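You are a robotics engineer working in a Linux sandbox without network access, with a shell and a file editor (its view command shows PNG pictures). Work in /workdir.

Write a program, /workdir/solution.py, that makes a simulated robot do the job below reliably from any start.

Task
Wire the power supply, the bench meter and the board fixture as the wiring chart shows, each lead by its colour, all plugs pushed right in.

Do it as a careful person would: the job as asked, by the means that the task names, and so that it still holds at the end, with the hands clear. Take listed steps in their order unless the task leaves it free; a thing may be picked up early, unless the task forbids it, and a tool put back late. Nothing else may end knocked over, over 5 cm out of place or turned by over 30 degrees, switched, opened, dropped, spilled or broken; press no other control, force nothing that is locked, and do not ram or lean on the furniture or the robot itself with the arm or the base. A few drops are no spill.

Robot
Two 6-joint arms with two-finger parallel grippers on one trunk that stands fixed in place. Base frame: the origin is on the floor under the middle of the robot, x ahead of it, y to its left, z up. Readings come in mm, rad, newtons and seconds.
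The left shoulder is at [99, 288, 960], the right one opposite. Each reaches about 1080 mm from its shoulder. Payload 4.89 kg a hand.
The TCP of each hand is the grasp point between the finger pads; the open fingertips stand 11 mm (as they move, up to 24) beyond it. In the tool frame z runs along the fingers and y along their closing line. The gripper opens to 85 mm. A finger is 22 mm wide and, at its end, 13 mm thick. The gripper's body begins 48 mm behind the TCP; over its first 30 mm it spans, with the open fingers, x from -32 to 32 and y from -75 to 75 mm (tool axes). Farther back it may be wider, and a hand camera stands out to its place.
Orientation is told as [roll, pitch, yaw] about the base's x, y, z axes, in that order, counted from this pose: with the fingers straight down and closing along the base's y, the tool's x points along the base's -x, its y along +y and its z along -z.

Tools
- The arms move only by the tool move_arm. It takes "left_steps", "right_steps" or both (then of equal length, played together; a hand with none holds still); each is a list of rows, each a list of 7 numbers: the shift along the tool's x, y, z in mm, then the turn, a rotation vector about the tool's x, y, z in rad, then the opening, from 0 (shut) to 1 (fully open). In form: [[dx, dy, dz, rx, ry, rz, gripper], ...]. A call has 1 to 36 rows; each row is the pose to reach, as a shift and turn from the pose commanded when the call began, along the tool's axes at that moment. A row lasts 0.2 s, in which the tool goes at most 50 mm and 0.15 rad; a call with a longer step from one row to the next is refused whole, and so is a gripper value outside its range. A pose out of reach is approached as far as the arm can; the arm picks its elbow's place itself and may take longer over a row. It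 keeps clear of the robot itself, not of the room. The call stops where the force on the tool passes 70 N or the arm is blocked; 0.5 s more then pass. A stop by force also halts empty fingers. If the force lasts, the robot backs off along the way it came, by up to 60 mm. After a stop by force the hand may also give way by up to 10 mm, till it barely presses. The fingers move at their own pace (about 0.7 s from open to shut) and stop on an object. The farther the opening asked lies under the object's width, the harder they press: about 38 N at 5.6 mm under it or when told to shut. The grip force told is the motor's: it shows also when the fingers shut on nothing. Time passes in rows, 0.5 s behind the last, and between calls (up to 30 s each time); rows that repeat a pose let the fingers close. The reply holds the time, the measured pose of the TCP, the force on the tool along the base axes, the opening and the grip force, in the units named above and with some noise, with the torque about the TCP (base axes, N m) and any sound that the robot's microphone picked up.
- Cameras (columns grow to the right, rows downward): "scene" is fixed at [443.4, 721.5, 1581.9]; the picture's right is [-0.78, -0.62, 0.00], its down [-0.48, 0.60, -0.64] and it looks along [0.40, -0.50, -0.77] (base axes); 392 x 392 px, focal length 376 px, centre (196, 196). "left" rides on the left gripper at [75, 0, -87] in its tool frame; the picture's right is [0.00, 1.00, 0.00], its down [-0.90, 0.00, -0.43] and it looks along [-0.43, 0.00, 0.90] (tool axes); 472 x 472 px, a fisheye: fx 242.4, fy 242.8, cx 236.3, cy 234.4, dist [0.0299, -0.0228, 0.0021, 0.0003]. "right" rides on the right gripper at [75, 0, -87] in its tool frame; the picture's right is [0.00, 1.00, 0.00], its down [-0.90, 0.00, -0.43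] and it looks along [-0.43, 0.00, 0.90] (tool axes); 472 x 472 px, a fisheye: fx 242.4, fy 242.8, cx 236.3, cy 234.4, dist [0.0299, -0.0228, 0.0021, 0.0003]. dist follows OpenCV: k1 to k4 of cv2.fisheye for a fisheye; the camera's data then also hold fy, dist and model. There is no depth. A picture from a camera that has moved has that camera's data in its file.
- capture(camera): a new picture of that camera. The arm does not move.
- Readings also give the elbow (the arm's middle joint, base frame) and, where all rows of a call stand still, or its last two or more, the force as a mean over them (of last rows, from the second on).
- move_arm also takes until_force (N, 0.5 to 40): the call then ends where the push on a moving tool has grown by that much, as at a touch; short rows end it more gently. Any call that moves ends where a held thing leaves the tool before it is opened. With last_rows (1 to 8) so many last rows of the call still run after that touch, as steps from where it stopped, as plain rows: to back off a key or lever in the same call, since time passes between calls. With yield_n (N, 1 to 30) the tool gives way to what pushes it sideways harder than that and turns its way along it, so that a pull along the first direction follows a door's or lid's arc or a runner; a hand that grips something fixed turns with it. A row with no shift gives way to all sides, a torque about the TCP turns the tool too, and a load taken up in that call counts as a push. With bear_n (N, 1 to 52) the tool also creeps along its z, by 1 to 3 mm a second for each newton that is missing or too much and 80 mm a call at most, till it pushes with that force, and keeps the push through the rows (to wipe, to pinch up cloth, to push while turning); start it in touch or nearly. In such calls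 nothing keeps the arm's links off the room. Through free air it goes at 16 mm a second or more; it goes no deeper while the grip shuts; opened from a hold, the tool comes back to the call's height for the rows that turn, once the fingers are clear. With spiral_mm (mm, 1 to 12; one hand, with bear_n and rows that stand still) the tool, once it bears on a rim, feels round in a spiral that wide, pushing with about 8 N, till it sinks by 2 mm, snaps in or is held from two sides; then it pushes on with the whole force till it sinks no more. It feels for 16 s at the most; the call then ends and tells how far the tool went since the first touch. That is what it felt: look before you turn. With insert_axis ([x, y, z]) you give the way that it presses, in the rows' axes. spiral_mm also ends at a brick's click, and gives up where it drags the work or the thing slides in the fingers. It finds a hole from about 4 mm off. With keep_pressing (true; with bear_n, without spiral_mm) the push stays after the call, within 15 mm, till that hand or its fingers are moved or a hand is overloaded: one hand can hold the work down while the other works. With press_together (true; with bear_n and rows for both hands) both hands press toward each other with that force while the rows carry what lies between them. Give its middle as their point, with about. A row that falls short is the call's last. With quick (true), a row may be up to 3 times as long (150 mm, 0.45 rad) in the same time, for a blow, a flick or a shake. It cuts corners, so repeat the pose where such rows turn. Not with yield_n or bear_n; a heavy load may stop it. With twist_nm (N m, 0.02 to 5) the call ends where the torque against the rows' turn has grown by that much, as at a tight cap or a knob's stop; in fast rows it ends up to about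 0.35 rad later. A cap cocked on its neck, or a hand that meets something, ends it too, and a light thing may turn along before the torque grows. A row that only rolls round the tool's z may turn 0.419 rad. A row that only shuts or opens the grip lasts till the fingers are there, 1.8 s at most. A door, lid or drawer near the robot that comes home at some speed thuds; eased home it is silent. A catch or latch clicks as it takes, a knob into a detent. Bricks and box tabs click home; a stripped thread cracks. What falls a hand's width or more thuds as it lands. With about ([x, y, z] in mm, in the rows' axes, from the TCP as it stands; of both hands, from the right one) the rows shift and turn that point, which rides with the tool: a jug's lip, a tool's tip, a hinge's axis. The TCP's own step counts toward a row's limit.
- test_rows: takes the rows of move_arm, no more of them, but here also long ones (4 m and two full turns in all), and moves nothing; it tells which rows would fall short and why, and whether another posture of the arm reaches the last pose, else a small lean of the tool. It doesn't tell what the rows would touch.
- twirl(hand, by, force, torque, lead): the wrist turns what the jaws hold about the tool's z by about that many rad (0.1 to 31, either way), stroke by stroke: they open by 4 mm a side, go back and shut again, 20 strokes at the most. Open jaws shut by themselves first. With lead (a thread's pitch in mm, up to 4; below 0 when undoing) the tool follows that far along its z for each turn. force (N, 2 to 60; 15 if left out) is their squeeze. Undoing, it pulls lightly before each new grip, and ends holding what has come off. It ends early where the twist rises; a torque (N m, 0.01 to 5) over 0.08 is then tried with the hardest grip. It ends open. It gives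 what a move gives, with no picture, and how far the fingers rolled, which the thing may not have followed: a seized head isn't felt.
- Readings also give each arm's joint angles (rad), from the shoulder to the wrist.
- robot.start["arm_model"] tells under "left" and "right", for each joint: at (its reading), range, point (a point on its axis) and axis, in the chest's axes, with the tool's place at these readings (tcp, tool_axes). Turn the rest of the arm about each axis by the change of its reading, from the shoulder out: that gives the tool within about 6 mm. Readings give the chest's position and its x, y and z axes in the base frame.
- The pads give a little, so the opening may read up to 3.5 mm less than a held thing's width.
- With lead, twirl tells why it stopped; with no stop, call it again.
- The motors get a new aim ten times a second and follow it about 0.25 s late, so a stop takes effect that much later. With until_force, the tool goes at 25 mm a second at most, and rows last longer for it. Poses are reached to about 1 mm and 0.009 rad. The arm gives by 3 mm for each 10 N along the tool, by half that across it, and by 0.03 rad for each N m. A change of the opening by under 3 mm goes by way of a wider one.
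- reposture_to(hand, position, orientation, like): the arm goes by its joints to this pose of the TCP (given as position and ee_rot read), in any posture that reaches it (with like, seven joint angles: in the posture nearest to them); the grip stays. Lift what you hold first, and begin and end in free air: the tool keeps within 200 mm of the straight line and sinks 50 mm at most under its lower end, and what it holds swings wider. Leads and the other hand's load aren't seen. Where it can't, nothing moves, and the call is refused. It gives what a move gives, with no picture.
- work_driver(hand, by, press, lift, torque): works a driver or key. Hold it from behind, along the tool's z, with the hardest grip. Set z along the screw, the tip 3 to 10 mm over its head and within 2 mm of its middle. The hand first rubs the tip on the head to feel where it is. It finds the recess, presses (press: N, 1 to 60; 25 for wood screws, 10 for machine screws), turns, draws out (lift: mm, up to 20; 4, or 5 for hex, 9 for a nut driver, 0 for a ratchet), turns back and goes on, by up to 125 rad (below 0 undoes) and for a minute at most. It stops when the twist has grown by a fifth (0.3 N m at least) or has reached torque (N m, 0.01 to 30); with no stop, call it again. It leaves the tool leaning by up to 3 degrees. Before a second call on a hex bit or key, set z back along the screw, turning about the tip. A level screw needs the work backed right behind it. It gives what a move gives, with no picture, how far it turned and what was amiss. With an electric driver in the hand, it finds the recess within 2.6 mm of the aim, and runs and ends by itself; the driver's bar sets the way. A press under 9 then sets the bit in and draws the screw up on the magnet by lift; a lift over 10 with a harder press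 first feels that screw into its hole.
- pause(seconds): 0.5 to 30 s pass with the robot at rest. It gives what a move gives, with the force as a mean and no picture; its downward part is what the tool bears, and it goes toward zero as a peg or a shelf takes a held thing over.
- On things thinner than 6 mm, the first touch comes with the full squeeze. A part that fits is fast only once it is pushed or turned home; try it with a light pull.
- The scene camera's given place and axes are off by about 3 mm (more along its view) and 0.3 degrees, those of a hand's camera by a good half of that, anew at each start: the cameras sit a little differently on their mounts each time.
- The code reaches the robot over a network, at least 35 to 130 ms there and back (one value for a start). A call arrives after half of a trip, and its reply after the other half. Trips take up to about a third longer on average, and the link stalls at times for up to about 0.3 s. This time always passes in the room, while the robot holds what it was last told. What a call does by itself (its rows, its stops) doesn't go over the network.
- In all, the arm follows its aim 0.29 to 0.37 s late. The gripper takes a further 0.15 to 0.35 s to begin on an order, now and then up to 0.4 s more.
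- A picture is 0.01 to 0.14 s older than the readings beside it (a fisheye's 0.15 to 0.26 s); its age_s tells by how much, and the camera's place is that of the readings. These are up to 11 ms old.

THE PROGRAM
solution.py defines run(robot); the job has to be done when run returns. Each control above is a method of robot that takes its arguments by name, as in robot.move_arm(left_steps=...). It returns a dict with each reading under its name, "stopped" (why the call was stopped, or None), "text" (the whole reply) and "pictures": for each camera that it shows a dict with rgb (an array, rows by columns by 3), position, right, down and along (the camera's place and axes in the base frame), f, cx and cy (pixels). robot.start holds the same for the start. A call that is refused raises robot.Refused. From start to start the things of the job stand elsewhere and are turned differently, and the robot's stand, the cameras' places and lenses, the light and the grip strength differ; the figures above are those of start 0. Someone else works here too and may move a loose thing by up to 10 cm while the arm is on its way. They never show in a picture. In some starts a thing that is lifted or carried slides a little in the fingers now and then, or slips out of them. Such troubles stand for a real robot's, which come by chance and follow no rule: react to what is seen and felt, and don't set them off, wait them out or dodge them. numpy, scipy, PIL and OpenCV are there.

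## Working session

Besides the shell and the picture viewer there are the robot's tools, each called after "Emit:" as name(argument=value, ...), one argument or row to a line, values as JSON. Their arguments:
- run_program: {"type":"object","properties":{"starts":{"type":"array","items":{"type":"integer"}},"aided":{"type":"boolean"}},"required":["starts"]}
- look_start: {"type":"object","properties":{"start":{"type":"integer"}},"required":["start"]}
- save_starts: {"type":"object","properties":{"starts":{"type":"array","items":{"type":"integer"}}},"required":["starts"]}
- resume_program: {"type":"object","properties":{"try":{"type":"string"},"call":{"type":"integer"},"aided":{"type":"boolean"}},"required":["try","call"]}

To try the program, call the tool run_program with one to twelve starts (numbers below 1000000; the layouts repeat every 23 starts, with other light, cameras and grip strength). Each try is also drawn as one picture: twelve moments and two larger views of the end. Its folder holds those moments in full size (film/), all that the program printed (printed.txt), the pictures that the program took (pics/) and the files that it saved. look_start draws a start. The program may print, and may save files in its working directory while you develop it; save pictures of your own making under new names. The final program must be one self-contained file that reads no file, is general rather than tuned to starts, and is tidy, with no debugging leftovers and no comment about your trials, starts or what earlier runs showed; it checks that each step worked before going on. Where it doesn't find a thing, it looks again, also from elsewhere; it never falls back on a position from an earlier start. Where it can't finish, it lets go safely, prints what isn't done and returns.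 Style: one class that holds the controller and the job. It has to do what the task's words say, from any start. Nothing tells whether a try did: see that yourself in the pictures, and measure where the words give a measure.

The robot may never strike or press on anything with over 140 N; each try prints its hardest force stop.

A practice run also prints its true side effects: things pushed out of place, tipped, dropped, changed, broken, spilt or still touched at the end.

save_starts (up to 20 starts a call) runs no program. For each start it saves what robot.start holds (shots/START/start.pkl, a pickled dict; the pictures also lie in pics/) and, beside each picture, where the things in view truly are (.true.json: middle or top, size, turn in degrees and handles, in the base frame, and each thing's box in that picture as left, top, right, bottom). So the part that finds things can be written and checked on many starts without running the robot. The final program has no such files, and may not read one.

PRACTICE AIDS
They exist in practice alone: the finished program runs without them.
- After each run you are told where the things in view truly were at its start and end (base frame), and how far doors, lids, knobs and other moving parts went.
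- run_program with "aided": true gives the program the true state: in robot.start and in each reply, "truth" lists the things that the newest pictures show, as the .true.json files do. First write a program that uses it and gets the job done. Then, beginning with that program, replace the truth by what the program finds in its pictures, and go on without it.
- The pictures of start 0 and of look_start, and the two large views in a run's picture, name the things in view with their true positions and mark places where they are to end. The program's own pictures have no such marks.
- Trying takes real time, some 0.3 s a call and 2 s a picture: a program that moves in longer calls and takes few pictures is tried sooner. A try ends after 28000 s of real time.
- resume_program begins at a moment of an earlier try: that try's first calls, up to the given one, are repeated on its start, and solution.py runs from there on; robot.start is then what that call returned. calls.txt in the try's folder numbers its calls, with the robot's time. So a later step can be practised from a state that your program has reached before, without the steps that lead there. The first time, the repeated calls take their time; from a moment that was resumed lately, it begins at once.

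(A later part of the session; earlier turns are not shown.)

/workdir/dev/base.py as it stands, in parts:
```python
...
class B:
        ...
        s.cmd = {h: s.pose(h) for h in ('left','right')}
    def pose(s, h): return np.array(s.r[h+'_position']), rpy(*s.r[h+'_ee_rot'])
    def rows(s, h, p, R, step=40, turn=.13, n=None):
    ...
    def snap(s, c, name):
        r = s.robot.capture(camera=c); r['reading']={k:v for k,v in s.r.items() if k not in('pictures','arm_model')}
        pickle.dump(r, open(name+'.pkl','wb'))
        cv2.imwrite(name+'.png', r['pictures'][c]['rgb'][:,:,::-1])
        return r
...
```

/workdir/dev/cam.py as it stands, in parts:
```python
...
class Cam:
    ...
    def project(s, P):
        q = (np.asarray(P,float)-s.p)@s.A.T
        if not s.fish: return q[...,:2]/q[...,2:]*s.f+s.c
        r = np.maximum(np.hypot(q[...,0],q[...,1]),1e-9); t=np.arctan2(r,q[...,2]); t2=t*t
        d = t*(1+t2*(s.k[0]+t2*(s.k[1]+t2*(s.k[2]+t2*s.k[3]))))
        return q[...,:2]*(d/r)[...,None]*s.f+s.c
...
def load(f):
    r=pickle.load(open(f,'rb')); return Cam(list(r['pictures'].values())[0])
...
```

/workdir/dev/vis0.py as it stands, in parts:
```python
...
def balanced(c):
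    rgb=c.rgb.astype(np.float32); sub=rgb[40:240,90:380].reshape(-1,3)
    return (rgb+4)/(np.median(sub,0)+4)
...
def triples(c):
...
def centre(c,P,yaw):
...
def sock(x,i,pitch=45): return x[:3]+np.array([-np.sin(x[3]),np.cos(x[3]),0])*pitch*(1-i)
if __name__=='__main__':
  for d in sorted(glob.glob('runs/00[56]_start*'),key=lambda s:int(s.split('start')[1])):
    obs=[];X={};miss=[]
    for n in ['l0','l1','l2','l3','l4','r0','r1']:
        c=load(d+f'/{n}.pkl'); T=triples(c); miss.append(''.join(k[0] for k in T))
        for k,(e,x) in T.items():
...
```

Emit:
run_program(
  starts=[46,69,92],
)

```text
start 46: the program ran to its end; ended at 92 s after 47 calls; force stops 0; side effects: none; picture: runs/007_start46/film.png
truly, at the start (base frame, mm): yellow test lead middle [675.0, 468.0, 743.0]; yellow test plug middle [793.0, 554.0, 746.0], turned -90.0 degrees; yellow test plug middle [794.0, 384.0, 746.0], turned -90.0 degrees; black test lead middle [638.0, 263.0, 743.0]; black test plug middle [756.0, 348.0, 746.0], turned -90.0 degrees; black test plug middle [755.0, 178.0, 746.0], turned -90.0 degrees; red test lead middle [695.0, -36.0, 743.0]; red test plug middle [798.0, 67.0, 746.0], turned -81.0 degrees; red test plug middle [826.0, -100.0, 746.0], turned -81.0 degrees
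truly, at the end (base frame, mm): yellow test lead middle [675.0, 468.0, 743.0]; yellow test plug middle [793.0, 554.0, 746.0], turned -90.0 degrees; yellow test plug middle [794.0, 384.0, 746.0], turned -90.0 degrees; black test lead middle [638.0, 263.0, 743.0]; black test plug middle [756.0, 348.0, 746.0], turned -90.0 degrees; black test plug middle [755.0, 178.0, 746.0], turned -90.0 degrees; red test lead middle [695.0, -36.0, 743.0]; red test plug middle [798.0, 67.0, 746.0], turned -81.0 degrees; red test plug middle [826.0, -100.0, 746.0], turned -81.0 degrees
left 830 640 0 10 g 27.8 z 764.7 F [ 0.   0.4 -0.3] low 739.1
left 830 640 0 10 g 12.7 z 766.5 F [-0.2  0.5  0.9] low 740.9
left 830 640 0 0 g 28.2 z 764.1 F [0.5 0.6 0. ] low 740.0
left 830 640 0 20 g 28.2 z 765.9 F [0.1 0.5 0.2] low 739.5
left 700 640 70 10 g 28.2 z 763.8 F [-0.6 -0.2 -0.6] low 738.2
left 790 270 0 10 g 28.2 z 765.3 F [-1.3 -0.2  0. ] low 739.7
left 830 130 0 10 g 28.2 z 765.1 F [0.1 0.5 0.2] low 739.5
right 790 -20 0 10 g 28.0 z 764.8 F [ 0.7  0.9 -0.2] low 739.2
right 790 -250 0 10 g 28.0 z 765.7 F [ 0.  -0.3 -0.7] low 740.1

start 69: the program ran to its end; ended at 88 s after 47 calls; force stops 0; side effects: none; picture: runs/007_start69/film.png
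truly, at the start (base frame, mm): yellow test lead middle [675.0, 468.0, 743.0]; yellow test plug middle [793.0, 554.0, 746.0], turned -90.0 degrees; yellow test plug middle [794.0, 384.0, 746.0], turned -90.0 degrees; black test lead middle [638.0, 263.0, 743.0]; black test plug middle [756.0, 348.0, 746.0], turned -90.0 degrees; black test plug middle [755.0, 178.0, 746.0], turned -90.0 degrees; red test lead middle [695.0, -36.0, 743.0]; red test plug middle [798.0, 67.0, 746.0], turned -81.0 degrees; red test plug middle [826.0, -100.0, 746.0], turned -81.0 degrees
truly, at the end (base frame, mm): yellow test lead middle [675.0, 468.0, 743.0]; yellow test plug middle [793.0, 554.0, 746.0], turned -90.0 degrees; yellow test plug middle [794.0, 384.0, 746.0], turned -90.0 degrees; black test lead middle [638.0, 263.0, 743.0]; black test plug middle [756.0, 348.0, 746.0], turned -90.0 degrees; black test plug middle [755.0, 178.0, 746.0], turned -90.0 degrees; red test lead middle [695.0, -36.0, 743.0]; red test plug middle [798.0, 67.0, 746.0], turned -81.0 degrees; red test plug middle [826.0, -100.0, 746.0], turned -81.0 degrees
left 830 640 0 10 g 28.3 z 764.8 F [ 0.3  0.4 -0.2] low 739.2
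left 830 640 0 10 g 12.5 z 765.5 F [ 0.5 -0.3 -0.8] low 739.9
left 830 640 0 0 g 28.2 z 763.5 F [-0.2 -0.5 -0.3] low 739.5
left 830 640 0 20 g 28.2 z 766.9 F [ 0.   0.1 -0.6] low 740.5
left 700 640 70 10 g 28.2 z 765.5 F [-0.9 -0.7  0.5] low 739.9
left 790 270 0 10 g 28.2 z 765.9 F [-0.7  0.4  0.3] low 740.3
left 830 130 0 10 g 28.2 z 764.9 F [ 1.  -0.3  0.2] low 739.3
right 790 -20 0 10 g 28.6 z 765.9 F [ 0.2 -0.1  0.3] low 740.3
right 790 -250 0 10 g 28.6 z 766.4 F [-0.3 -1.   0.6] low 740.7

start 92: the program ran to its end; ended at 86 s after 47 calls; force stops 0; side effects: none; picture: runs/007_start92/film.png
truly, at the start (base frame, mm): yellow test lead middle [675.0, 468.0, 743.0]; yellow test plug middle [793.0, 554.0, 746.0], turned -90.0 degrees; yellow test plug middle [794.0, 384.0, 746.0], turned -90.0 degrees; black test lead middle [638.0, 263.0, 743.0]; black test plug middle [756.0, 348.0, 746.0], turned -90.0 degrees; black test plug middle [755.0, 178.0, 746.0], turned -90.0 degrees; red test lead middle [695.0, -36.0, 743.0]; red test plug middle [798.0, 67.0, 746.0], turned -81.0 degrees; red test plug middle [826.0, -100.0, 746.0], turned -81.0 degrees
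truly, at the end (base frame, mm): yellow test lead middle [675.0, 468.0, 743.0]; yellow test plug middle [793.0, 554.0, 746.0], turned -90.0 degrees; yellow test plug middle [794.0, 384.0, 746.0], turned -90.0 degrees; black test lead middle [638.0, 263.0, 743.0]; black test plug middle [756.0, 348.0, 746.0], turned -90.0 degrees; black test plug middle [755.0, 178.0, 746.0], turned -90.0 degrees; red test lead middle [695.0, -36.0, 743.0]; red test plug middle [798.0, 67.0, 746.0], turned -81.0 degrees; red test plug middle [826.0, -100.0, 746.0], turned -81.0 degrees
left 830 640 0 10 g 28.1 z 766.3 F [-0.5  0.9 -0.4] low 740.6
left 830 640 0 10 g 12.9 z 766.2 F [ 0.6  0.8 -0.9] low 740.6
left 830 640 0 0 g 28.0 z 764.3 F [-1.   0.3  0.4] low 740.2
left 830 640 0 20 g 28.0 z 766.2 F [-0.8 -0.7  0.7] low 739.8
left 700 640 70 10 g 28.0 z 765.3 F [-0.7  0.2 -0.3] low 739.7
left 790 270 0 10 g 28.0 z 764.7 F [0.3 1.2 0.5] low 739.1
left 830 130 0 10 g 28.0 z 765.5 F [-0.7  0.2  0.4] low 739.9
right 790 -20 0 10 g 27.7 z 765.6 F [-0.2  0.6 -0.1] low 740.1
right 790 -250 0 10 g 27.7 z 765.8 F [0.1 0.4 0. ] low 740.2
```

```bash
cd /workdir; cat > dev/t1.py <<'EOF'
import sys,glob;sys.path.insert(0,'dev')
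from vis0 import *
import copy
Am=np.array([[0,1,0],[-.9025,0,-.4307],[-.4307,0,.9025]])
for d in sorted(glob.glob('runs/00[56]_start*'),key=lambda s:int(s.split('start')[1]))[:14]:
    obs=[];X={}
    for n in ['l0','l1','l2','l3','l4']:
        c=load(d+f'/{n}.pkl'); T=triples(c); rd=pickle.load(open(d+f'/{n}.pkl','rb'))['reading']; h='left'
        R=Rot.from_euler('xyz',rd[h+'_ee_rot']).as_matrix()@np.diag([-1,1,-1.]); p=np.array(rd[h+'_position'])
        c2=copy.copy(c); c2.p=p+R@[75,0,-87]; c2.A=Am@R.T
        c3=copy.copy(c2); c3.p=(c.p+c2.p)/2; c3.A=(c.A+c2.A)/2
        c4=copy.copy(c2); c4.A=c.A
        for k,(e,x) in T.items():
            X.setdefault(k,x)
            for i in range(3):
                P,r,q=centre(c,sock(x,i),x[3])
                if q>.8: obs.append((k,i,(c,c2,c3,c4),c.project(P)))
    K=list(X); line=d[-2:]
    for w,fs in ((0,1e-6),(1,1e-6),(2,1e-6),(3,1e-6),(0,.02),(1,.02)):
        def res(v):
            out=[]
            for k,i,cs,uv in obs:
                c=cs[w]; m=v[:6]; j=K.index(k)
                q=c.A@(sock(np.r_[v[6],v[9+j],v[7],0],i)-c.p); q=Rot.from_rotvec(m[3:]).apply(q-m[:3])
                out.append(((c.project(c.p+q@c.A)-c.c)*(1+v[8])+c.c-.5-uv)/.3)
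            return np.r_[np.concatenate(out),v[:6]/[1.5,1.5,2.5,.003,.003,.003],v[8]/fs]
        s=least_squares(res,np.r_[np.zeros(6),885,780,0,[X[k][1] for k in K]],loss='soft_l1',x_scale='jac')
        line+=' | %.2f %.1f %.1f'%(np.sqrt(np.mean(s.fun[:2*len(obs)]**2))*.3,s.x[6]-885,s.x[7]-780)+(' f%.4f'%s.x[8] if fs>.01 else '')
    print(line)
EOF
python3 dev/t1.py
```

```text
23 | 0.19 0.7 0.4 | 0.39 1.2 -0.0 | 0.21 0.9 0.2 | 0.48 1.2 -1.3 | 0.19 0.7 0.4 f0.0003 | 0.38 1.1 -0.1 f-0.0036
24 | 0.44 -0.6 0.8 | 0.22 -0.9 1.5 | 0.29 -0.8 1.1 | 0.20 -0.4 0.0 | 0.44 -0.7 0.6 f-0.0038 | 0.22 -1.0 1.4 f-0.0032
25 | 0.42 -1.2 1.9 | 0.24 1.6 0.4 | 0.30 0.3 1.1 | 0.28 1.6 0.2 | 0.42 -1.1 2.0 f0.0032 | 0.23 1.8 0.5 f0.0042
26 | 0.33 1.1 4.4 | 0.28 0.0 0.1 | 0.16 0.7 2.2 | 0.35 0.8 -0.5 | 0.33 1.1 4.4 f0.0006 | 0.28 0.1 0.1 f0.0020
27 | 0.35 -1.5 0.2 | 0.28 1.1 0.4 | 0.24 -0.2 0.4 | 0.31 0.6 -0.0 | 0.35 -1.4 0.2 f0.0004 | 0.26 0.8 0.2 f-0.0063
28 | 0.33 0.1 1.1 | 0.55 -0.9 3.4 | 0.24 -0.4 2.1 | 0.38 -0.4 1.1 | 0.33 0.1 1.0 f-0.0014 | 0.55 -1.0 3.2 f-0.0033
29 | 0.37 0.3 -2.1 | 0.17 -0.9 1.6 | 0.20 -0.2 -0.2 | 0.13 0.5 0.9 | 0.37 0.3 -2.1 f-0.0013 | 0.17 -1.1 1.5 f-0.0033
30 | 0.27 -0.7 0.0 | 0.44 -1.5 2.6 | 0.34 -1.2 1.3 | 0.35 -2.3 -1.1 | 0.27 -0.7 -0.0 f-0.0008 | 0.44 -1.6 2.3 f-0.0042
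31 | 0.32 -0.1 4.1 | 0.27 0.1 1.5 | 0.27 -0.1 2.9 | 0.34 0.4 1.6 | 0.32 -0.2 4.1 f-0.0018 | 0.27 0.1 1.6 f0.0020
32 | 0.31 3.4 1.4 | 0.37 0.4 1.7 | 0.18 2.1 1.3 | 0.30 1.6 1.0 | 0.31 3.4 1.4 f0.0007 | 0.38 0.3 1.3 f-0.0043
33 | 0.28 1.0 -0.7 | 0.37 -0.0 1.8 | 0.15 0.5 0.6 | 0.39 1.8 0.8 | 0.28 1.0 -0.7 f-0.0010 | 0.37 -0.0 1.8 f-0.0001
34 | 0.24 0.6 -0.0 | 0.25 0.9 1.6 | 0.23 0.7 0.8 | 0.29 1.2 -0.6 | 0.23 0.5 -0.0 f-0.0014 | 0.25 0.8 1.6 f-0.0028
35 | 0.31 0.7 1.5 | 0.19 -0.0 -0.5 | 0.19 0.4 0.4 | 0.24 0.4 -1.0 | 0.31 0.6 1.5 f-0.0018 | 0.19 0.0 -0.5 f0.0013
36 | 0.26 0.4 0.7 | 0.45 -0.6 0.4 | 0.14 -0.3 0.7 | 0.33 0.0 -1.4 | 0.26 0.4 0.7 f0.0001 | 0.45 -0.7 0.4 f-0.0010
```

```bash
cd /workdir; cat > dev/t2.py <<'EOF'
import sys,glob;sys.path.insert(0,'dev')
from vis0 import *
import copy
from scipy.ndimage import map_coordinates
Am=np.array([[0,1,0],[-.9025,0,-.4307],[-.4307,0,.9025]])
def climb(score,x,step,levels):
    x=np.array(x,float); step=np.array(step,float)
    G=np.stack(np.meshgrid(*[np.arange(-2,3)]*len(x),indexing='ij'),-1).reshape(-1,len(x))
    for _ in range(levels):
        C=x+G*step; s=score(C); x=C[s.argmax()]; step=step*.6
    return x,s.max()
def pads(X,G,Z):
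    E=[]
    for s in(-1,1):
        for a,b in (((X,G+1.5,Z),(X,G+6,Z)),((X-3,G,Z),(3-X,G,Z)),((-X,G,Z-3),(-X,G,Z-28))):
            E.append(np.linspace(a,b,10)*[1,s,1])
    return np.array(E)
def fit(c,img,geo):
    E=pads(*geo); uv=c.project(E); t=uv[:,-1]-uv[:,0]; n=np.c_[t[:,1],-t[:,0]]/np.linalg.norm(t,axis=1)[:,None]
    mid=c.project(np.array([[0,s*(geo[1]+3),geo[2]-12] for s in(-1,-1,-1,1,1,1)])); n*=np.sign(((uv.mean(1)-mid)*n).sum(1))[:,None]
    x=np.zeros(3)
    for d,st in((3,2),(1,.4)):
        def sc(C):
            u=c.project(E[None]-C[:,None,None]); f=lambda w:map_coordinates(img,[w[...,1],w[...,0]],order=1)
            return (f(u+n[:,None]*d)-f(u-n[:,None]*d)).mean((1,2))
        x,s=climb(sc,x,[st]*3,6)
    return x,s
D=[]
for d in sorted(glob.glob('runs/00[56]_start*'),key=lambda s:int(s.split('start')[1])):
    for h,names in(('left',['l0','l1','l2','l3','l4']),('right',['r0','r1'])):
        cs=[load(d+f'/{n}.pkl') for n in names]
        img=np.max([np.minimum(balanced(c).mean(2),1) for c in cs[:2]],0); img=cv2.GaussianBlur(img,(0,0),.7)
        c=copy.copy(cs[0]); c.p=np.array([75,0,-87.]); c.A=Am; c.c=c.c-.5
        D.append((d,h,names,cs,c,img))
for geo in [(11,42.5,11),(11,42.5,9),(10.5,42.5,9),(10,42.5,9),(10,42.5,11),(9.5,42.5,11)]:
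    R=[fit(c,img,geo) for *_,c,img in D]; T=np.array([r[0] for r in R]); print(geo,T.mean(0),T.std(0),np.mean([r[1] for r in R]).round(3),np.min([r[1] for r in R]).round(2))
for geo in [(11,42.5,9),(10,42.5,11)]:
  out=[]
  for d,h,names,cs,c,img in D:
    t,s=fit(c,img,geo)
    for n,c in zip(names,cs):
        if n not in('l2','l3','r1'): continue
        rd=pickle.load(open(d+f'/{n}.pkl','rb'))['reading']
        R=Rot.from_euler('xyz',rd[h+'_ee_rot']).as_matrix()@np.diag([-1,1,-1.]); p=np.array(rd[h+'_position'])
        c=copy.copy(c); c.p=(c.p+p+R@[75,0,-87])/2+R@t; c.A=(c.A+Am@R.T)/2; c.c=c.c-.5
        for k,(e,x) in triples(c).items():
            if abs(x[1]-c.p[1])>120: continue
            uv=np.array([c.project(centre(c,sock(x,i),x[3])[0]) for i in range(3)])
            s=least_squares(lambda x:(c.project([sock(x,i) for i in range(3)])-uv).ravel(),x); out.append(s.x[[0,2,3]]*[1,1,57.3]-[885,780,0])
  out=np.array(out); print(geo,len(out),out.mean(0),out.std(0),np.abs(out).max(0))
# plug colours
for col in('red','yellow','black'):
    V=[]
    for d,h,names,cs,c,img in D:
        n=names[0]; r=pickle.load(open(d+f'/{n}.pkl','rb')); N=balanced(cs[0])
        for t in r['truth']:
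            if t['name']==col+' test plug':
                u=cs[0].project(np.array(t['centre'])+[0,0,3]).round().astype(int)
                if abs(t['centre'][1]-cs[0].p[1])<260: V.append(N[u[1],u[0]])
    V=np.array(V); print(col,len(V),*np.percentile(V,[2,50,98],axis=0), 'logs',*np.percentile(np.c_[np.log(V[:,0]/V[:,1]),np.log(V[:,1]/V[:,2])],[2,50,98],axis=0))
EOF
python3 dev/t2.py
```

```text
(11, 42.5, 11) [ 0.96 -0.16  1.47] [1.6  0.96 1.82] 0.303 0.26
(11, 42.5, 9) [ 0.96 -0.15 -0.53] [1.6  0.96 1.82] 0.303 0.26
(10.5, 42.5, 9) [ 0.73  0.03 -0.56] [1.5  0.88 1.88] 0.36 0.3
(10, 42.5, 9) [ 0.7   0.07 -1.06] [1.51 0.86 1.93] 0.417 0.34
(10, 42.5, 11) [0.7  0.07 0.94] [1.51 0.86 1.93] 0.417 0.34
(9.5, 42.5, 11) [0.73 0.09 0.43] [1.5  0.86 1.95] 0.44 0.35
(11, 42.5, 9) 85 [-0.72  0.31 -0.02] [1.04 0.84 0.17] [3.12 2.48 0.42]
(10, 42.5, 11) 85 [ 0.24 -1.11 -0.02] [0.63 0.52 0.17] [1.55 2.31 0.42]
red 53 [0.89 0.27 0.25] [1.29 0.48 0.48] [1.37 0.57 0.59] logs [ 0.82 -0.04] [ 1. -0.] [1.2  0.09]
yellow 43 [1.38 1.14 0.38] [1.49 1.24 0.49] [1.56 1.32 0.62] logs [0.14 0.71] [0.18 0.93] [0.2  1.17]
black 61 [0.35 0.34 0.37] [0.48 0.47 0.5 ] [0.55 0.53 0.58] logs [ 0.01 -0.11] [ 0.03 -0.07] [ 0.05 -0.02]
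```

```bash
cd /workdir; sed -i 's/^for geo in \[(11,42.5,11).*/for geo in [(9.5,42.5,10),(9,42.5,10),(8.5,42.5,10),(9,43,10),(9,42,10)]:/; s/^for geo in \[(11,42.5,9),(10,42.5,11)\]:/for geo in [(9.5,42.5,10),(9,42.5,10),(9,42.5,10.5),(9.5,42.7,10.3)]:/' dev/t2.py; python3 dev/t2.py | head -9
```

```text
(9.5, 42.5, 10) [ 0.73  0.09 -0.57] [1.5  0.86 1.95] 0.44 0.35
(9, 42.5, 10) [ 0.76  0.1  -1.12] [1.49 0.86 1.98] 0.42 0.34
(8.5, 42.5, 10) [ 0.71  0.14 -1.61] [1.5  0.86 2.01] 0.364 0.3
(9, 43, 10) [ 1.65  0.11 -2.38] [1.51 0.87 2.02] 0.411 0.34
(9, 42, 10) [-0.12  0.09  0.15] [1.48 0.85 1.94] 0.427 0.35
(9.5, 42.5, 10) 85 [-0.42  0.23 -0.02] [0.63 0.52 0.17] [2.08 1.51 0.42]
(9, 42.5, 10) 85 [-0.65  0.7  -0.02] [0.65 0.53 0.17] [2.5  2.18 0.42]
(9, 42.5, 10.5) 85 [-0.44  0.24 -0.02] [0.64 0.53 0.17] [2.25 1.73 0.42]
(9.5, 42.7, 10.3) 85 [-0.82  0.26 -0.02] [0.63 0.53 0.17] [2.48 1.56 0.42]
```

```bash
cd /workdir; cat > dev/vision.py <<'EOF'
"""Wires the power supply, the bench meter and the board fixture as the wiring chart shows.

Lengths are in mm and angles in rad; places are in the base frame unless a name says otherwise.
"""
import itertools
from types import SimpleNamespace

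import cv2
import numpy as np
from scipy import ndimage
from scipy.optimize import least_squares
from scipy.spatial.transform import Rotation

# The robot. The camera's and the pads' places are in the tool frame.
HANDS = ("left", "right")
SIDE = {"left": 1, "right": -1}
FINGERS_DOWN = np.diag([-1.0, 1.0, -1.0])
CAMERA_PLACE = np.array([75.0, 0.0, -87.0])
CAMERA_AXES = np.array([[0.0, 1.0, 0.0], [-0.9025, 0.0, -0.4307], [-0.4307, 0.0, 0.9025]])
OPEN_PAD_CORNER = (9.5, 42.4, 10.2)
FULL_GAP = 85.0
FINGER_REACH = 24.0
FINGER_HALF_WIDTH = 11.0
FINGER_THICKNESS = 13.0

# The instruments, each with the colours of its sockets from left to right.
PANELS = {"power supply": ("green", "red", "black"),
          "bench meter": ("red", "red", "black"),
          "board fixture": ("black", "red", "blue")}
SOCKET_PITCH = 45.0
SOCKET_RADIUS = 9.4
SOCKET_HEIGHT = 40.0
CASE_HALF_WIDTH, CASE_DEPTH, CASE_HEIGHT = 86.0, 115.0, 74.0

# The leads. A plug's place is the middle of its square body, its yaw the way that its pin points.
LEADS = ("red", "black", "yellow")
PLUG_HALF_WIDTH = 6.5
PLUG_HALF_LENGTH = 14.0
PIN_LENGTH = 14.0
BOOT_LENGTH = 12.0

UP = np.array([0.0, 0.0, 1.0])


# ---------------------------------------------------------------- geometry

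def ahead(yaw):
    return np.array([np.cos(yaw), np.sin(yaw), 0.0])


def leftward(yaw):
    return np.array([-np.sin(yaw), np.cos(yaw), 0.0])


def wrapped(angle):
    return (angle + np.pi) % (2 * np.pi) - np.pi


def distance(a, b):
    return float(np.linalg.norm(np.subtract(a, b)))


def tool_axes(yaw, lean):
    """The tool's axes (columns) with the fingers down, leaning toward yaw and closing across it."""
    return Rotation.from_euler("xyz", [0.0, -lean, yaw]).as_matrix() @ FINGERS_DOWN


def socket_place(panel, index):
    return panel.place + leftward(panel.yaw) * SOCKET_PITCH * (1 - index)


def climb(score, start, step, levels=6):
    """Maximises score, which rates an array of parameter rows, on finer and finer grids."""
    best = np.array(start, float)
    grid = np.array(list(itertools.product(range(-2, 3), repeat=len(best)))) * step
    for level in range(levels):
        trials = best + grid * 0.6 ** level
        scores = score(trials)
        best = trials[scores.argmax()]
    return best, float(scores.max())


# ---------------------------------------------------------------- pictures

def make_view(picture, origin, axes):
    """A white-balanced fisheye picture, taken from origin with axes (rows: right, down, along)."""
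    rgb = picture["rgb"].astype(np.float32) + 4
    rows, columns = rgb.shape[:2]
    white = np.median(rgb[rows // 12:rows // 2, columns // 5:-columns // 5].reshape(-1, 3), axis=0)
    return SimpleNamespace(rgb=rgb / white, origin=origin, axes=axes,
                           focal=np.array([picture["f"], picture["fy"]]),
                           centre=np.array([picture["cx"], picture["cy"]]) - 0.5,
                           lens=np.append(np.array(picture["dist"])[::-1], 1.0))


def project(view, points):
    q = (np.asarray(points) - view.origin) @ view.axes.T
    radius = np.maximum(np.hypot(q[..., 0], q[..., 1]), 1e-9)
    angle = np.arctan2(radius, q[..., 2])
    bent = angle * np.polyval(view.lens, angle ** 2)
    return q[..., :2] * (bent / radius)[..., None] * view.focal + view.centre


def rays(view, pixels):
    q = (np.asarray(pixels, float) - view.centre) / view.focal
    bent = np.maximum(np.hypot(q[..., 0], q[..., 1]), 1e-9)
    angle = bent
    for _ in range(8):
        angle = bent / np.polyval(view.lens, angle ** 2)
    return np.concatenate([q * (np.sin(angle) / bent)[..., None], np.cos(angle)[..., None]], -1) @ view.axes


def sample(image, pixels):
    """The values of a one-channel image at these (column, row) places."""
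    return ndimage.map_coordinates(image, [pixels[..., 1], pixels[..., 0]], order=1, mode="nearest")


def rectify(view, corner, across, down, shape):
    """The picture laid on a grid in space, and the pixel that each of its points came from."""
    rows, columns = np.indices(shape)
    pixels = project(view, corner + columns[..., None] * across + rows[..., None] * down).astype(np.float32)
    image = cv2.remap(view.rgb, pixels[..., 0], pixels[..., 1], cv2.INTER_LINEAR)
    return np.maximum(image, 0.01), pixels


def ground_of(image, span):
    """The image without the dark things that are narrower than span pixels."""
    disc = cv2.getStructuringElement(cv2.MORPH_ELLIPSE, (span, span))
    return cv2.morphologyEx(cv2.GaussianBlur(image, (0, 0), 1.0), cv2.MORPH_CLOSE, disc)


def tints(rgb, span=None):
    """How much each pixel has of each colour, from 0 to 1. Black things are narrower than span pixels."""
    r, g, b = np.moveaxis(rgb, -1, 0)

    def excess(high, low, least, most):
        return np.clip(((high - low) / (high + low) - least) / (most - least), 0, 1)

    maps = {"red": excess(r, np.maximum(g, b), 0.11, 0.33), "yellow": excess(np.minimum(r, g), b, 0.07, 0.33),
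            "green": excess(g, np.maximum(r, b), 0.05, 0.15), "blue": excess(b, np.maximum(r, g), 0.05, 0.17)}
    value = rgb.max(-1)
    shade = value / (ground_of(value, span) if span else 1.0)
    maps["black"] = np.clip((0.85 - shade) / 0.35, 0, 1) * (1 - np.max(list(maps.values()), axis=0))
    return maps


def find_camera_place(views):
    """Where the camera really sits on the gripper, from the outline of the open finger pads."""
    x, y, z = OPEN_PAD_CORNER
    strokes = [((x, y + 1.5, z), (x, y + 6, z)), ((x - 3, y, z), (3 - x, y, z)), ((-x, y, z - 3), (-x, y, z - 28))]
    edges = np.array([np.linspace(a, b, 10) * [1, side, 1] for side in (-1, 1) for a, b in strokes])
    view = SimpleNamespace(**{**vars(views[0]), "origin": CAMERA_PLACE, "axes": CAMERA_AXES})
    image = cv2.GaussianBlur(np.max([np.minimum(v.rgb.mean(-1), 1) for v in views], axis=0), (0, 0), 0.7)
    pixels = project(view, edges)
    normals = (pixels[:, -1] - pixels[:, 0]) @ [[0, -1], [1, 0]]
    pads = project(view, [[0, side * (y + 3), z - 12] for side in (-1, 1) for _ in strokes])
    normals *= (np.sign(((pixels.mean(1) - pads) * normals).sum(1)) / np.linalg.norm(normals, axis=1))[:, None]

    def contrast(shifts, width):
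        at = project(view, edges - shifts[:, None, None])
        return (sample(image, at + width * normals[:, None]) - sample(image, at - width * normals[:, None])).mean((1, 2))

    shift, _ = climb(lambda shifts: contrast(shifts, 3), np.zeros(3), 2.0)
    shift, score = climb(lambda shifts: contrast(shifts, 1), shift, 0.4)
    return CAMERA_PLACE + shift if score > 0.2 else None


def find_panels(view):
    """The instruments in view, roughly: each shows a level row of three discs in its own colours."""
    discs = {}
    for colour, strength in tints(view.rgb, 45).items():
        outlines, _ = cv2.findContours((strength > 0.6).astype(np.uint8), cv2.RETR_LIST, cv2.CHAIN_APPROX_NONE)
        discs[colour] = []
        for outline in outlines:
            hull = cv2.convexHull(outline)
            m = cv2.moments(hull)
            if 10 < m["m00"] < 1500 and cv2.contourArea(outline) > 0.6 * m["m00"]:
                ray = rays(view, [m["m10"] / m["m00"], m["m01"] / m["m00"]])
                if ray[2] < -0.3:
                    discs[colour].append((ray / -ray[2], rays(view, hull[:, 0])))
    panels = {}
    for name, colours in PANELS.items():
        least = 9.0
        for left, right in itertools.product(discs[colours[0]], discs[colours[2]]):
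            row = left[0] - right[0]
            drop = 2 * SOCKET_PITCH / max(np.linalg.norm(row), 1e-6)
            if row[1] * drop < 1.6 * SOCKET_PITCH or not 60 < drop < 500:
                continue
            yaw = np.arctan2(-row[0], row[1])
            for middle in discs[colours[1]]:
                misfit = distance(middle[0], (left[0] + right[0]) / 2) * drop
                if misfit > 4:
                    continue
                for ray, rim in (left, middle, right):
                    on_face = rim * (drop * ray @ ahead(yaw) / (rim @ ahead(yaw)))[:, None]
                    misfit += np.abs(np.linalg.norm(on_face - drop * ray, axis=1) - SOCKET_RADIUS + 0.6).mean()
                if misfit < least:
                    least = misfit
                    panels[name] = SimpleNamespace(place=view.origin + drop * middle[0], yaw=yaw)
    return panels


def find_disc(view, place, yaw):
    """The pixel at the middle of the socket's disc near this place, or None."""
    angles = np.linspace(0, 2 * np.pi, 48, endpoint=False)
    circle = np.column_stack([np.cos(angles), np.sin(angles), np.ones(len(angles))])
    face = np.array([leftward(yaw), UP])
    radii = np.arange(SOCKET_RADIUS - 3.4, SOCKET_RADIUS + 3.2, 0.25)
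    paleness = view.rgb.min(-1)
    for _ in range(4):
        spokes = place + (circle[:, :2] @ face)[:, None] * radii[:, None]
        rise = np.maximum(np.diff(sample(paleness, project(view, spokes))), 0) ** 2 + 1e-9
        rim = rise @ (radii[1:] - 0.125) / rise.sum(1)
        fit = least_squares(lambda v: circle @ v - rim, [0, 0, SOCKET_RADIUS], loss="cauchy", f_scale=0.4)
        place = place + fit.x[:2] @ face
    if np.mean(np.abs(fit.fun) < 0.7) > 0.75 and abs(fit.x[2] - SOCKET_RADIUS) < 1:
        return project(view, place)
    return None


def fit_panel(view, panel):
    """The panel's exact place from a close view, or None."""
    pixels = [find_disc(view, socket_place(panel, index), panel.yaw) for index in range(3)]
    if any(pixel is None for pixel in pixels):
        return None

    def misses(v):
        trial = SimpleNamespace(place=v[:3], yaw=v[3])
        return (project(view, [socket_place(trial, index) for index in range(3)]) - pixels).ravel()

    fit = least_squares(misses, [*panel.place, panel.yaw])
    return SimpleNamespace(place=fit.x[:3], yaw=fit.x[3]) if np.abs(fit.fun).max() < 1.5 else None


def read_chart(view, middle, yaw):
    """The two sockets (instrument, index) of each lead, or None, from a chart standing about at middle.

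    The chart draws all sockets as a row of rings in their colours; a lead's ends fill their rings.
    """
    shape = (260, 760)
    image, _ = rectify(view, middle + leftward(yaw) * shape[1] / 2 + UP * shape[0] / 2, -leftward(yaw), -UP, shape)
    image = image / ground_of(image, 41)
    ink = 1 - cv2.GaussianBlur(image.min(-1), (0, 0), 0.8)
    angles = np.linspace(0, 2 * np.pi, 16, endpoint=False)
    circle = np.column_stack([np.cos(angles), np.sin(angles)])
    maps = tints(image)
    rings = [colour for colours in PANELS.values() for colour in colours]
    ends = []
    for colour in (rings[0], rings[-1]):
        spread = cv2.GaussianBlur(maps[colour], (0, 0), 7)
        peaks = (spread == ndimage.maximum_filter(spread, 25)) & (spread > 0.15)
        ends.append(np.argwhere(peaks)[:, ::-1])
    for first, last in itertools.product(*ends):
        span = last - first
        if span[0] < 200 or abs(span[1]) > 0.2 * span[0]:
            continue
        unit = span[0] / 340
        line = first + np.linspace(-0.02, 1.02, 360)[:, None] * span
        inked = np.sort(sample(ink, line[:, None] + 7 * unit * circle), axis=1)[:, :8].mean(1)
        inked = ndimage.gaussian_filter1d(inked, 1.5)
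        found = np.flatnonzero((inked == ndimage.maximum_filter1d(inked, 45)) & (inked > 0.2))
        if len(found) != len(rings):
            continue
        wiring = {colour: [] for colour in LEADS}
        sockets = [(name, index) for name in PANELS for index in range(3)]
        for socket, ring, at in zip(sockets, rings, line[found]):
            if sample(maps[ring], at + 8 * unit * circle).mean() < 0.2:
                break
            fill = {colour: sample(maps[colour], at + unit * circle).mean() for colour in LEADS}
            if sample(ink, at + unit * circle).mean() > 0.4:
                wiring[max(fill, key=fill.get)].append(socket)
        else:
            if all(len(pair) == 2 for pair in wiring.values()):
                return wiring
    return None


def case_corners(panel):
    return np.array([panel.place + ahead(panel.yaw) * x + leftward(panel.yaw) * y + UP * (z - SOCKET_HEIGHT)
                     for x in (-2, CASE_DEPTH) for y in (-CASE_HALF_WIDTH - 2, CASE_HALF_WIDTH + 2)
                     for z in (0, CASE_HEIGHT + 12)])


def make_plan(view, middle, half_size, panels=()):
    """The picture laid on the level plane through middle, at 1 mm a pixel, as maps of the leads' colours."""
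    corner = middle - [*half_size, 0]
    shape = (2 * half_size[1], 2 * half_size[0])
    image, pixels = rectify(view, corner, np.array([1.0, 0, 0]), np.array([0, 1.0, 0]), shape)
    off_axis = np.linalg.norm((pixels - view.centre) / view.focal, axis=-1)
    above_fingers = pixels[..., 1] < view.centre[1] + 0.06 * view.focal[1]
    seen = ((off_axis < 0.94) & above_fingers).astype(np.uint8)
    for panel in panels:
        sight = case_corners(panel) - view.origin
        shadow = view.origin + sight * ((middle[2] - view.origin[2]) / np.minimum(sight[:, 2], -10))[:, None]
        cv2.fillConvexPoly(seen, cv2.convexHull((shadow - corner)[:, :2].astype(np.int32)), 0)
    image[seen == 0] = 1.0
    maps = tints(image, 33)
    return SimpleNamespace(corner=corner, eye=view.origin, seen=seen, maps={c: maps[c] for c in LEADS})


def plug_outline():
    """Points round a plug seen from above, by part: x, y, outward x, outward y, half height."""
    w, l = PLUG_HALF_WIDTH, PLUG_HALF_LENGTH
    return {"left": [(x, w, 0, 1, 5.5) for x in np.linspace(2 - l, l - 2, 9)],
            "right": [(x, -w, 0, -1, 5.5) for x in np.linspace(2 - l, l - 2, 9)],
            "front": [(l, y, 1, 0, 5.5) for y in (-4.5, -3.7, -3, 3, 3.7, 4.5)],
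            "back": [(-l, y, -1, 0, 5.5) for y in (-5.5, -5, 5, 5.5)],
            "boot": [(-l - s, side * (4.2 - s / 8), 0, side, 1.5) for s in (7, 9, 11) for side in (-1, 1)]}


def plug_contrast(plan, colour, poses, margin):
    """By part of the outline, the colour just inside and just outside of plugs at poses (x, y, yaw)."""
    slant = (poses[0, :2] - plan.eye[:2]) / (plan.eye[2] - plan.corner[2])
    turn = np.exp(1j * poses[:, 2:])
    origin = (poses[:, :2] - plan.corner[:2]) @ [[1], [1j]]
    slant = complex(*slant)
    parts = {}
    for name, points in plug_outline().items():
        x, y, nx, ny, height = np.array(points).T
        normal = turn * (nx + 1j * ny)
        edge = origin + turn * (x + 1j * y) + height * slant * np.sign((normal * np.conj(slant)).real)
        parts[name] = [sample(plan.maps[colour], np.stack([at.real, at.imag], -1)).mean(1)
                       for at in (edge - margin * normal, edge + margin * normal)]
    return parts


def plug_likeness(plan, colour, poses):
    parts = plug_contrast(plan, colour, poses, 2.5)
    steps = np.array([parts[name][0] - parts[name][1] for name in ("left", "right", "front", "boot")])
    return 0.6 * steps.mean(0) + 0.4 * steps.min(0)


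def fit_plug(plan, colour, pose):
    """The plug that fits best near pose (x, y, yaw)."""
    def sharpness(poses):
        return sum(inside - outside for inside, outside in plug_contrast(plan, colour, poses, 1.2).values())

    pose, _ = climb(lambda poses: plug_likeness(plan, colour, poses), pose, [1.5, 1.5, 0.07], 3)
    pose, _ = climb(sharpness, pose, [0.6, 0.6, 0.03], 5)
    return SimpleNamespace(colour=colour, place=np.array([*pose[:2], plan.corner[2]]), yaw=wrapped(pose[2]),
                           score=float(plug_likeness(plan, colour, pose[None])[0]))


def find_plugs(plan, colour):
    """The plugs of this colour that lie in the plan, the surest first."""
    bulk = cv2.GaussianBlur(plan.maps[colour], (0, 0), 5)
    peaks = np.argwhere((bulk == ndimage.maximum_filter(bulk, 15)) & (bulk > 0.5))
    trials = np.array([(along * np.cos(yaw) - aside * np.sin(yaw), along * np.sin(yaw) + aside * np.cos(yaw), yaw)
                       for yaw in np.arange(36) * np.pi / 18 for along in range(-9, 10, 3) for aside in (-2, 0, 2)])
    found = []
    for row, column in sorted(peaks, key=lambda at: -bulk[tuple(at)])[:20]:
        poses = trials + [plan.corner[0] + column, plan.corner[1] + row, 0]
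        scores = plug_likeness(plan, colour, poses)
        if scores.max() > 0.25:
            found.append(fit_plug(plan, colour, poses[scores.argmax()]))
    return distinct([plug for plug in found if plug.score > 0.35])


def distinct(plugs):
    """The plugs, the surest first, without second sightings of the same one."""
    kept = []
    for plug in sorted(plugs, key=lambda p: -p.score):
        if all(other.colour != plug.colour or distance(other.place, plug.place) > 12 for other in kept):
            kept.append(plug)
    return kept
EOF
cat > dev/t3.py <<'EOF'
import sys,glob,pickle,time;sys.path.insert(0,'dev')
from vision import *
np.set_printoptions(suppress=True,linewidth=200,precision=2)
def loadv(f,h,mount=CAMERA_PLACE):
    r=pickle.load(open(f,'rb')); rd=r['reading']; pic=r['pictures'][h]
    R=Rotation.from_euler('xyz',rd[h+'_ee_rot']).as_matrix()@FINGERS_DOWN; p=np.array(rd[h+'_position'])
    A=np.array([pic['right'],pic['down'],pic['along']])
    v=make_view(pic,(pic['position']+p+R@CAMERA_PLACE)/2+R@(mount-CAMERA_PLACE),(A+CAMERA_AXES@R.T)/2); v.truth=r.get('truth'); return v
if __name__=='__main__':
  E=[];PE=[]
  for d in sorted(glob.glob('runs/00[56]_start*'),key=lambda s:int(s.split('start')[1])):
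    M={h:find_camera_place([loadv(d+f'/{h[0]}{i}.pkl',h) for i in (0,1)]) for h in HANDS}
    V={n:loadv(d+f'/{n}.pkl',h,M[h]) for n,h in [('l0','left'),('l1','left'),('l2','left'),('l3','left'),('l4','left'),('r0','right'),('r1','right')]}
    P={}
    for n in('l0','r0'):
        for k,p in find_panels(V[n]).items():
            if k not in P or abs(p.place[1]-V[n].origin[1])<150: P[k]=p
    line=f'{d[-2:]} {len(P)} '
    for k,p in P.items():
        if abs(p.place[0]-885)>5 or abs(p.place[2]-780)>6: line+=f'{k} {p.place}'
        for n in('l2','l3','r1'):
            if abs(V[n].origin[1]-p.place[1])<110:
                q=fit_panel(V[n],p)
                if q: PE.append([q.place[0]-885,q.place[2]-780,q.yaw*57.3])
                else: line+=f' nofit {k} {n}'
    w=read_chart(V['l1'],np.array([1150,P['bench meter'].place[1],930]),0)
    line+=str({c:[(n[:2],i) for n,i in s] for c,s in w.items()} if w else None) if w!={'red':[('power supply',1),('bench meter',1)],'black':[('power supply',2),('board fixture',0)],'yellow':[('bench meter',2),('board fixture',1)]} else 'chart ok'
    t0=time.time()
    for n in('l0','r0','l2','l3','l4','r1'):
        v=V[n]; plan=make_plan(v,np.array([760,v.origin[1],746.5]),(220,360),P.values())
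        for c in LEADS:
            F=find_plugs(plan,c); T=[t for t in v.truth if t['name']==c+' test plug']
            for t in T:
                yaw=np.radians(t['yaw']+90); q=np.array(t['centre'])-ahead(yaw); m=[f for f in F if distance(f.place,q)<10]
                at=(q-plan.corner)[:2].astype(int)
                vis=0<at[1]<720 and plan.seen[max(0,at[1]-28):at[1]+28,max(0,at[0]-28):at[0]+28].all()
                if m:
                    F.remove(m[0]); e=m[0].place-q
                    if vis: E.append([n[1]=='0',LEADS.index(c),e@ahead(yaw),e@leftward(yaw),wrapped(m[0].yaw-yaw)*57.3,m[0].score])
                elif vis: line+=f' MISS {n} {c} {q.round()} dy {q[1]-v.origin[1]:.0f}'
            for f in F: line+=f' FALSE {n} {c} {f.place.round()} {f.score:.2f}'
    print(line,'%.1fs'%(time.time()-t0))
  PE=np.array(PE);print(len(PE),PE.mean(0),PE.std(0),np.abs(PE).max(0))
  E=np.array(E)
  for far in(0,1):
    for c in range(3):
        e=E[(E[:,0]==far)&(E[:,1]==c)][:,2:]; print(far,LEADS[c],len(e),e.mean(0),e.std(0),np.abs(e).max(0),e[:,3].min())
EOF
python3 dev/t3.py
```

```text
Traceback (most recent call last):
  File "/workdir/dev/t3.py", line 38, in <module>
    F.remove(m[0]); e=m[0].place-q
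    ~~~~~~~~^^^^^^
ValueError: The truth value of an array with more than one element is ambiguous. Use a.any() or a.all()
```

```bash
cd /workdir; sed -i 's/F.remove(m\[0\]);/F=[f for f in F if f is not m[0]];/' dev/t3.py; python3 dev/t3.py
```

```text
23 3 chart ok FALSE l0 black [907. 341. 746.] 0.56 FALSE l2 black [929. 336. 746.] 0.46 FALSE l3 black [928. 135. 746.] 0.37 MISS l4 black [754. 178. 746.] dy -106 FALSE l4 black [743. 177. 746.] 0.52 FALSE l4 black [902. 340. 746.] 0.52 FALSE r1 black [ 861. -362.  746.] 0.36 2.6s
24 3 chart ok FALSE r0 black [901. -60. 746.] 0.60 FALSE l4 black [764.   9. 746.] 0.42 FALSE r1 black [918. -59. 746.] 0.41 1.5s
25 3 chart ok FALSE l0 black [920. 234. 746.] 0.39 FALSE r0 black [ 715. -466.  746.] 0.36 FALSE l4 black [901. 237. 746.] 0.52 1.4s
26 3 chart ok FALSE l0 black [911. 343. 746.] 0.42 MISS r0 black [744. 227. 746.] dy 354 FALSE r0 black [ 646. -367.  746.] 0.37 FALSE l2 black [925. 338. 746.] 0.39 FALSE l4 black [907. 342. 746.] 0.47 1.6s
27 3 chart ok FALSE l0 black [911. 238. 746.] 0.50 FALSE r0 black [ 712. -465.  746.] 0.38 FALSE l3 black [901.  37. 746.] 0.43 FALSE l4 black [920. 236. 746.] 0.60 1.5s
28 3 chart ok FALSE l0 black [895. 187. 746.] 0.51 FALSE l3 black [906. 189. 746.] 0.54 FALSE r1 black [924. -10. 746.] 0.43 1.3s
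29 3 None FALSE l0 black [904. 187. 746.] 0.62 FALSE l3 black [901. 190. 746.] 0.61 FALSE r1 black [917.  -8. 746.] 0.61 1.5s
30 3 None FALSE r0 black [902. -58. 746.] 0.49 FALSE l3 black [913. 139. 746.] 0.46 FALSE l4 black [707. -86. 746.] 0.36 1.7s
31 3 chart ok FALSE l2 black [913. 285. 746.] 0.48 FALSE l3 black [899.  87. 746.] 0.50 MISS l4 black [725. 292. 746.] dy 8 2.0s
32 3 chart ok FALSE r0 black [902. -60. 746.] 0.54 FALSE l3 black [926. 136. 746.] 0.38 FALSE r1 black [720. -72. 746.] 0.40 1.6s
33 3 chart ok MISS r0 black [ 710. -140.  746.] dy -9 FALSE r0 black [906. -60. 746.] 0.58 FALSE r0 black [ 689. -138.  746.] 0.44 FALSE l3 black [927. 136. 746.] 0.38 FALSE r1 black [922. -61. 746.] 0.39 1.4s
34 3 None FALSE l0 black [918. 238. 746.] 0.47 FALSE l3 black [905.  34. 746.] 0.37 FALSE l4 black [903. 237. 746.] 0.47 1.4s
35 3 chart ok FALSE l2 black [920. 287. 746.] 0.48 FALSE l3 black [911.  88. 746.] 0.51 1.5s
36 3 None FALSE l0 black [903. 185. 746.] 0.54 FALSE l3 black [903. 189. 746.] 0.59 FALSE r1 black [925.  -8. 746.] 0.40 1.4s
37 3 None FALSE l0 black [915. 237. 746.] 0.50 FALSE l0 black [676. 260. 746.] 0.45 FALSE l3 black [896.  38. 746.] 0.44 FALSE l4 black [899. 238. 746.] 0.53 FALSE l4 black [743. 256. 746.] 0.38 FALSE r1 black [897.  40. 746.] 0.50 1.5s
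38 3 None FALSE l0 black [587. 199. 746.] 0.44 FALSE l0 black [914. 293. 746.] 0.38 MISS r0 black [777. 222. 746.] dy 349 FALSE r0 black [ 683. -416.  746.] 0.43 FALSE l2 black [916. 287. 746.] 0.43 FALSE l3 black [921.  85. 746.] 0.55 MISS l4 black [712.  65. 746.] dy -217 1.5s
39 3 chart ok FALSE l0 black [915. 286. 746.] 0.40 FALSE r0 black [ 672. -416.  746.] 0.40 FALSE l2 black [920. 287. 746.] 0.46 FALSE l3 black [904.  89. 746.] 0.52 1.4s
40 3 chart ok FALSE r0 black [902. -60. 746.] 0.54 FALSE l2 black [865. 642. 746.] 0.35 FALSE l3 black [919. 136. 746.] 0.37 FALSE r1 black [919. -61. 746.] 0.35 1.5s
41 3 chart ok FALSE l0 black [914. 236. 746.] 0.36 FALSE l2 black [906. 235. 746.] 0.38 FALSE l4 black [916. 236. 746.] 0.51 1.4s
42 3 None FALSE r0 black [917. -58. 746.] 0.37 FALSE r1 black [920. -58. 746.] 0.37 1.3s
43 3 chart ok FALSE l0 black [913. 288. 746.] 0.41 FALSE l0 black [590. 158. 746.] 0.37 FALSE r0 black [ 679. -417.  746.] 0.40 FALSE l2 black [922. 286. 746.] 0.45 FALSE l3 black [903.  89. 746.] 0.50 MISS l4 black [773. 166. 746.] dy -118 FALSE l4 black [763. 170. 746.] 0.53 1.6s
44 3 chart ok FALSE r0 black [ 712. -465.  746.] 0.38 FALSE l2 black [905. 235. 746.] 0.37 FALSE l3 black [902.  36. 746.] 0.37 FALSE l4 black [917. 237. 746.] 0.48 1.6s
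45 3 None FALSE r0 black [ 712. -467.  746.] 0.38 FALSE l2 black [901. 237. 746.] 0.45 FALSE l3 black [901.  37. 746.] 0.44 FALSE l4 black [921. 235. 746.] 0.59 FALSE r1 black [901.  41. 746.] 0.48 1.7s
80 [-0.06 -0.11 -0.02] [0.65 0.53 0.17] [1.77 1.25 0.43]
0 red 48 [-0.34 -0.13 -0.5   0.98] [0.75 1.08 1.   0.03] [2.15 3.04 2.72 1.  ] 0.8784042596817017
0 black 83 [-0.56  0.28 -0.03  0.79] [0.79 0.84 0.86 0.08] [2.91 2.63 2.25 0.97] 0.6120089292526245
0 yellow 69 [-0.21  0.26  0.22  0.98] [0.71 0.91 0.94 0.03] [2.24 2.84 2.47 1.  ] 0.8773691058158875
1 red 61 [-0.9  -0.13 -0.74  0.92] [0.89 1.11 1.34 0.12] [2.47 3.78 5.56 1.  ] 0.39498692750930786
1 black 78 [-0.99  0.26  0.1   0.88] [0.95 1.05 0.86 0.06] [3.82 3.52 2.81 1.  ] 0.7477271556854248
1 yellow 52 [-0.81  0.22  0.68  0.89] [0.88 1.01 1.14 0.09] [2.72 2.57 3.26 0.98] 0.5445278882980347
```

```bash
cd /workdir; cat > dev/t4.py <<'EOF'
import sys,glob;sys.path.insert(0,'dev')
from t3 import *
ims=[]
for s,n,h,q in [(33,'r0','right',(710,-140)),(23,'l4','left',(754,178)),(31,'l4','left',(725,292)),(43,'l4','left',(773,166)),(37,'l0','left',(700,260)),(38,'l0','left',(620,200)),(38,'r0','right',(683,-416))]:
    v=loadv(glob.glob(f'runs/00[56]_start{s}/{n}.pkl')[0],h); c=np.array([*q,746.5])
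    plan=make_plan(v,c,(55,55)); im,_=rectify(v,plan.corner,np.array([1.,0,0]),np.array([0,1.,0]),(110,110))
    ims.append(cv2.resize(np.vstack([np.clip(im*150,0,255),np.dstack([plan.maps['black']*255]*2+[plan.seen*100.])]).astype(np.uint8),None,fx=2,fy=2))
top=np.hstack(ims); ims=[]
for s in (29,30,34,45):
    v=loadv(glob.glob(f'runs/00[56]_start{s}/l1.pkl')[0],'left'); im,_=rectify(v,np.array([1150,100+385,930+130]),-leftward(0),-UP,(260,770)); ims.append(np.clip(im*200,0,255).astype(np.uint8))
cv2.imwrite('m1.png',np.vstack([top,np.hstack(ims[:2]),np.hstack(ims[2:])])[:,:,::-1])
EOF
python3 dev/t4.py
```

```text
(no output)
```

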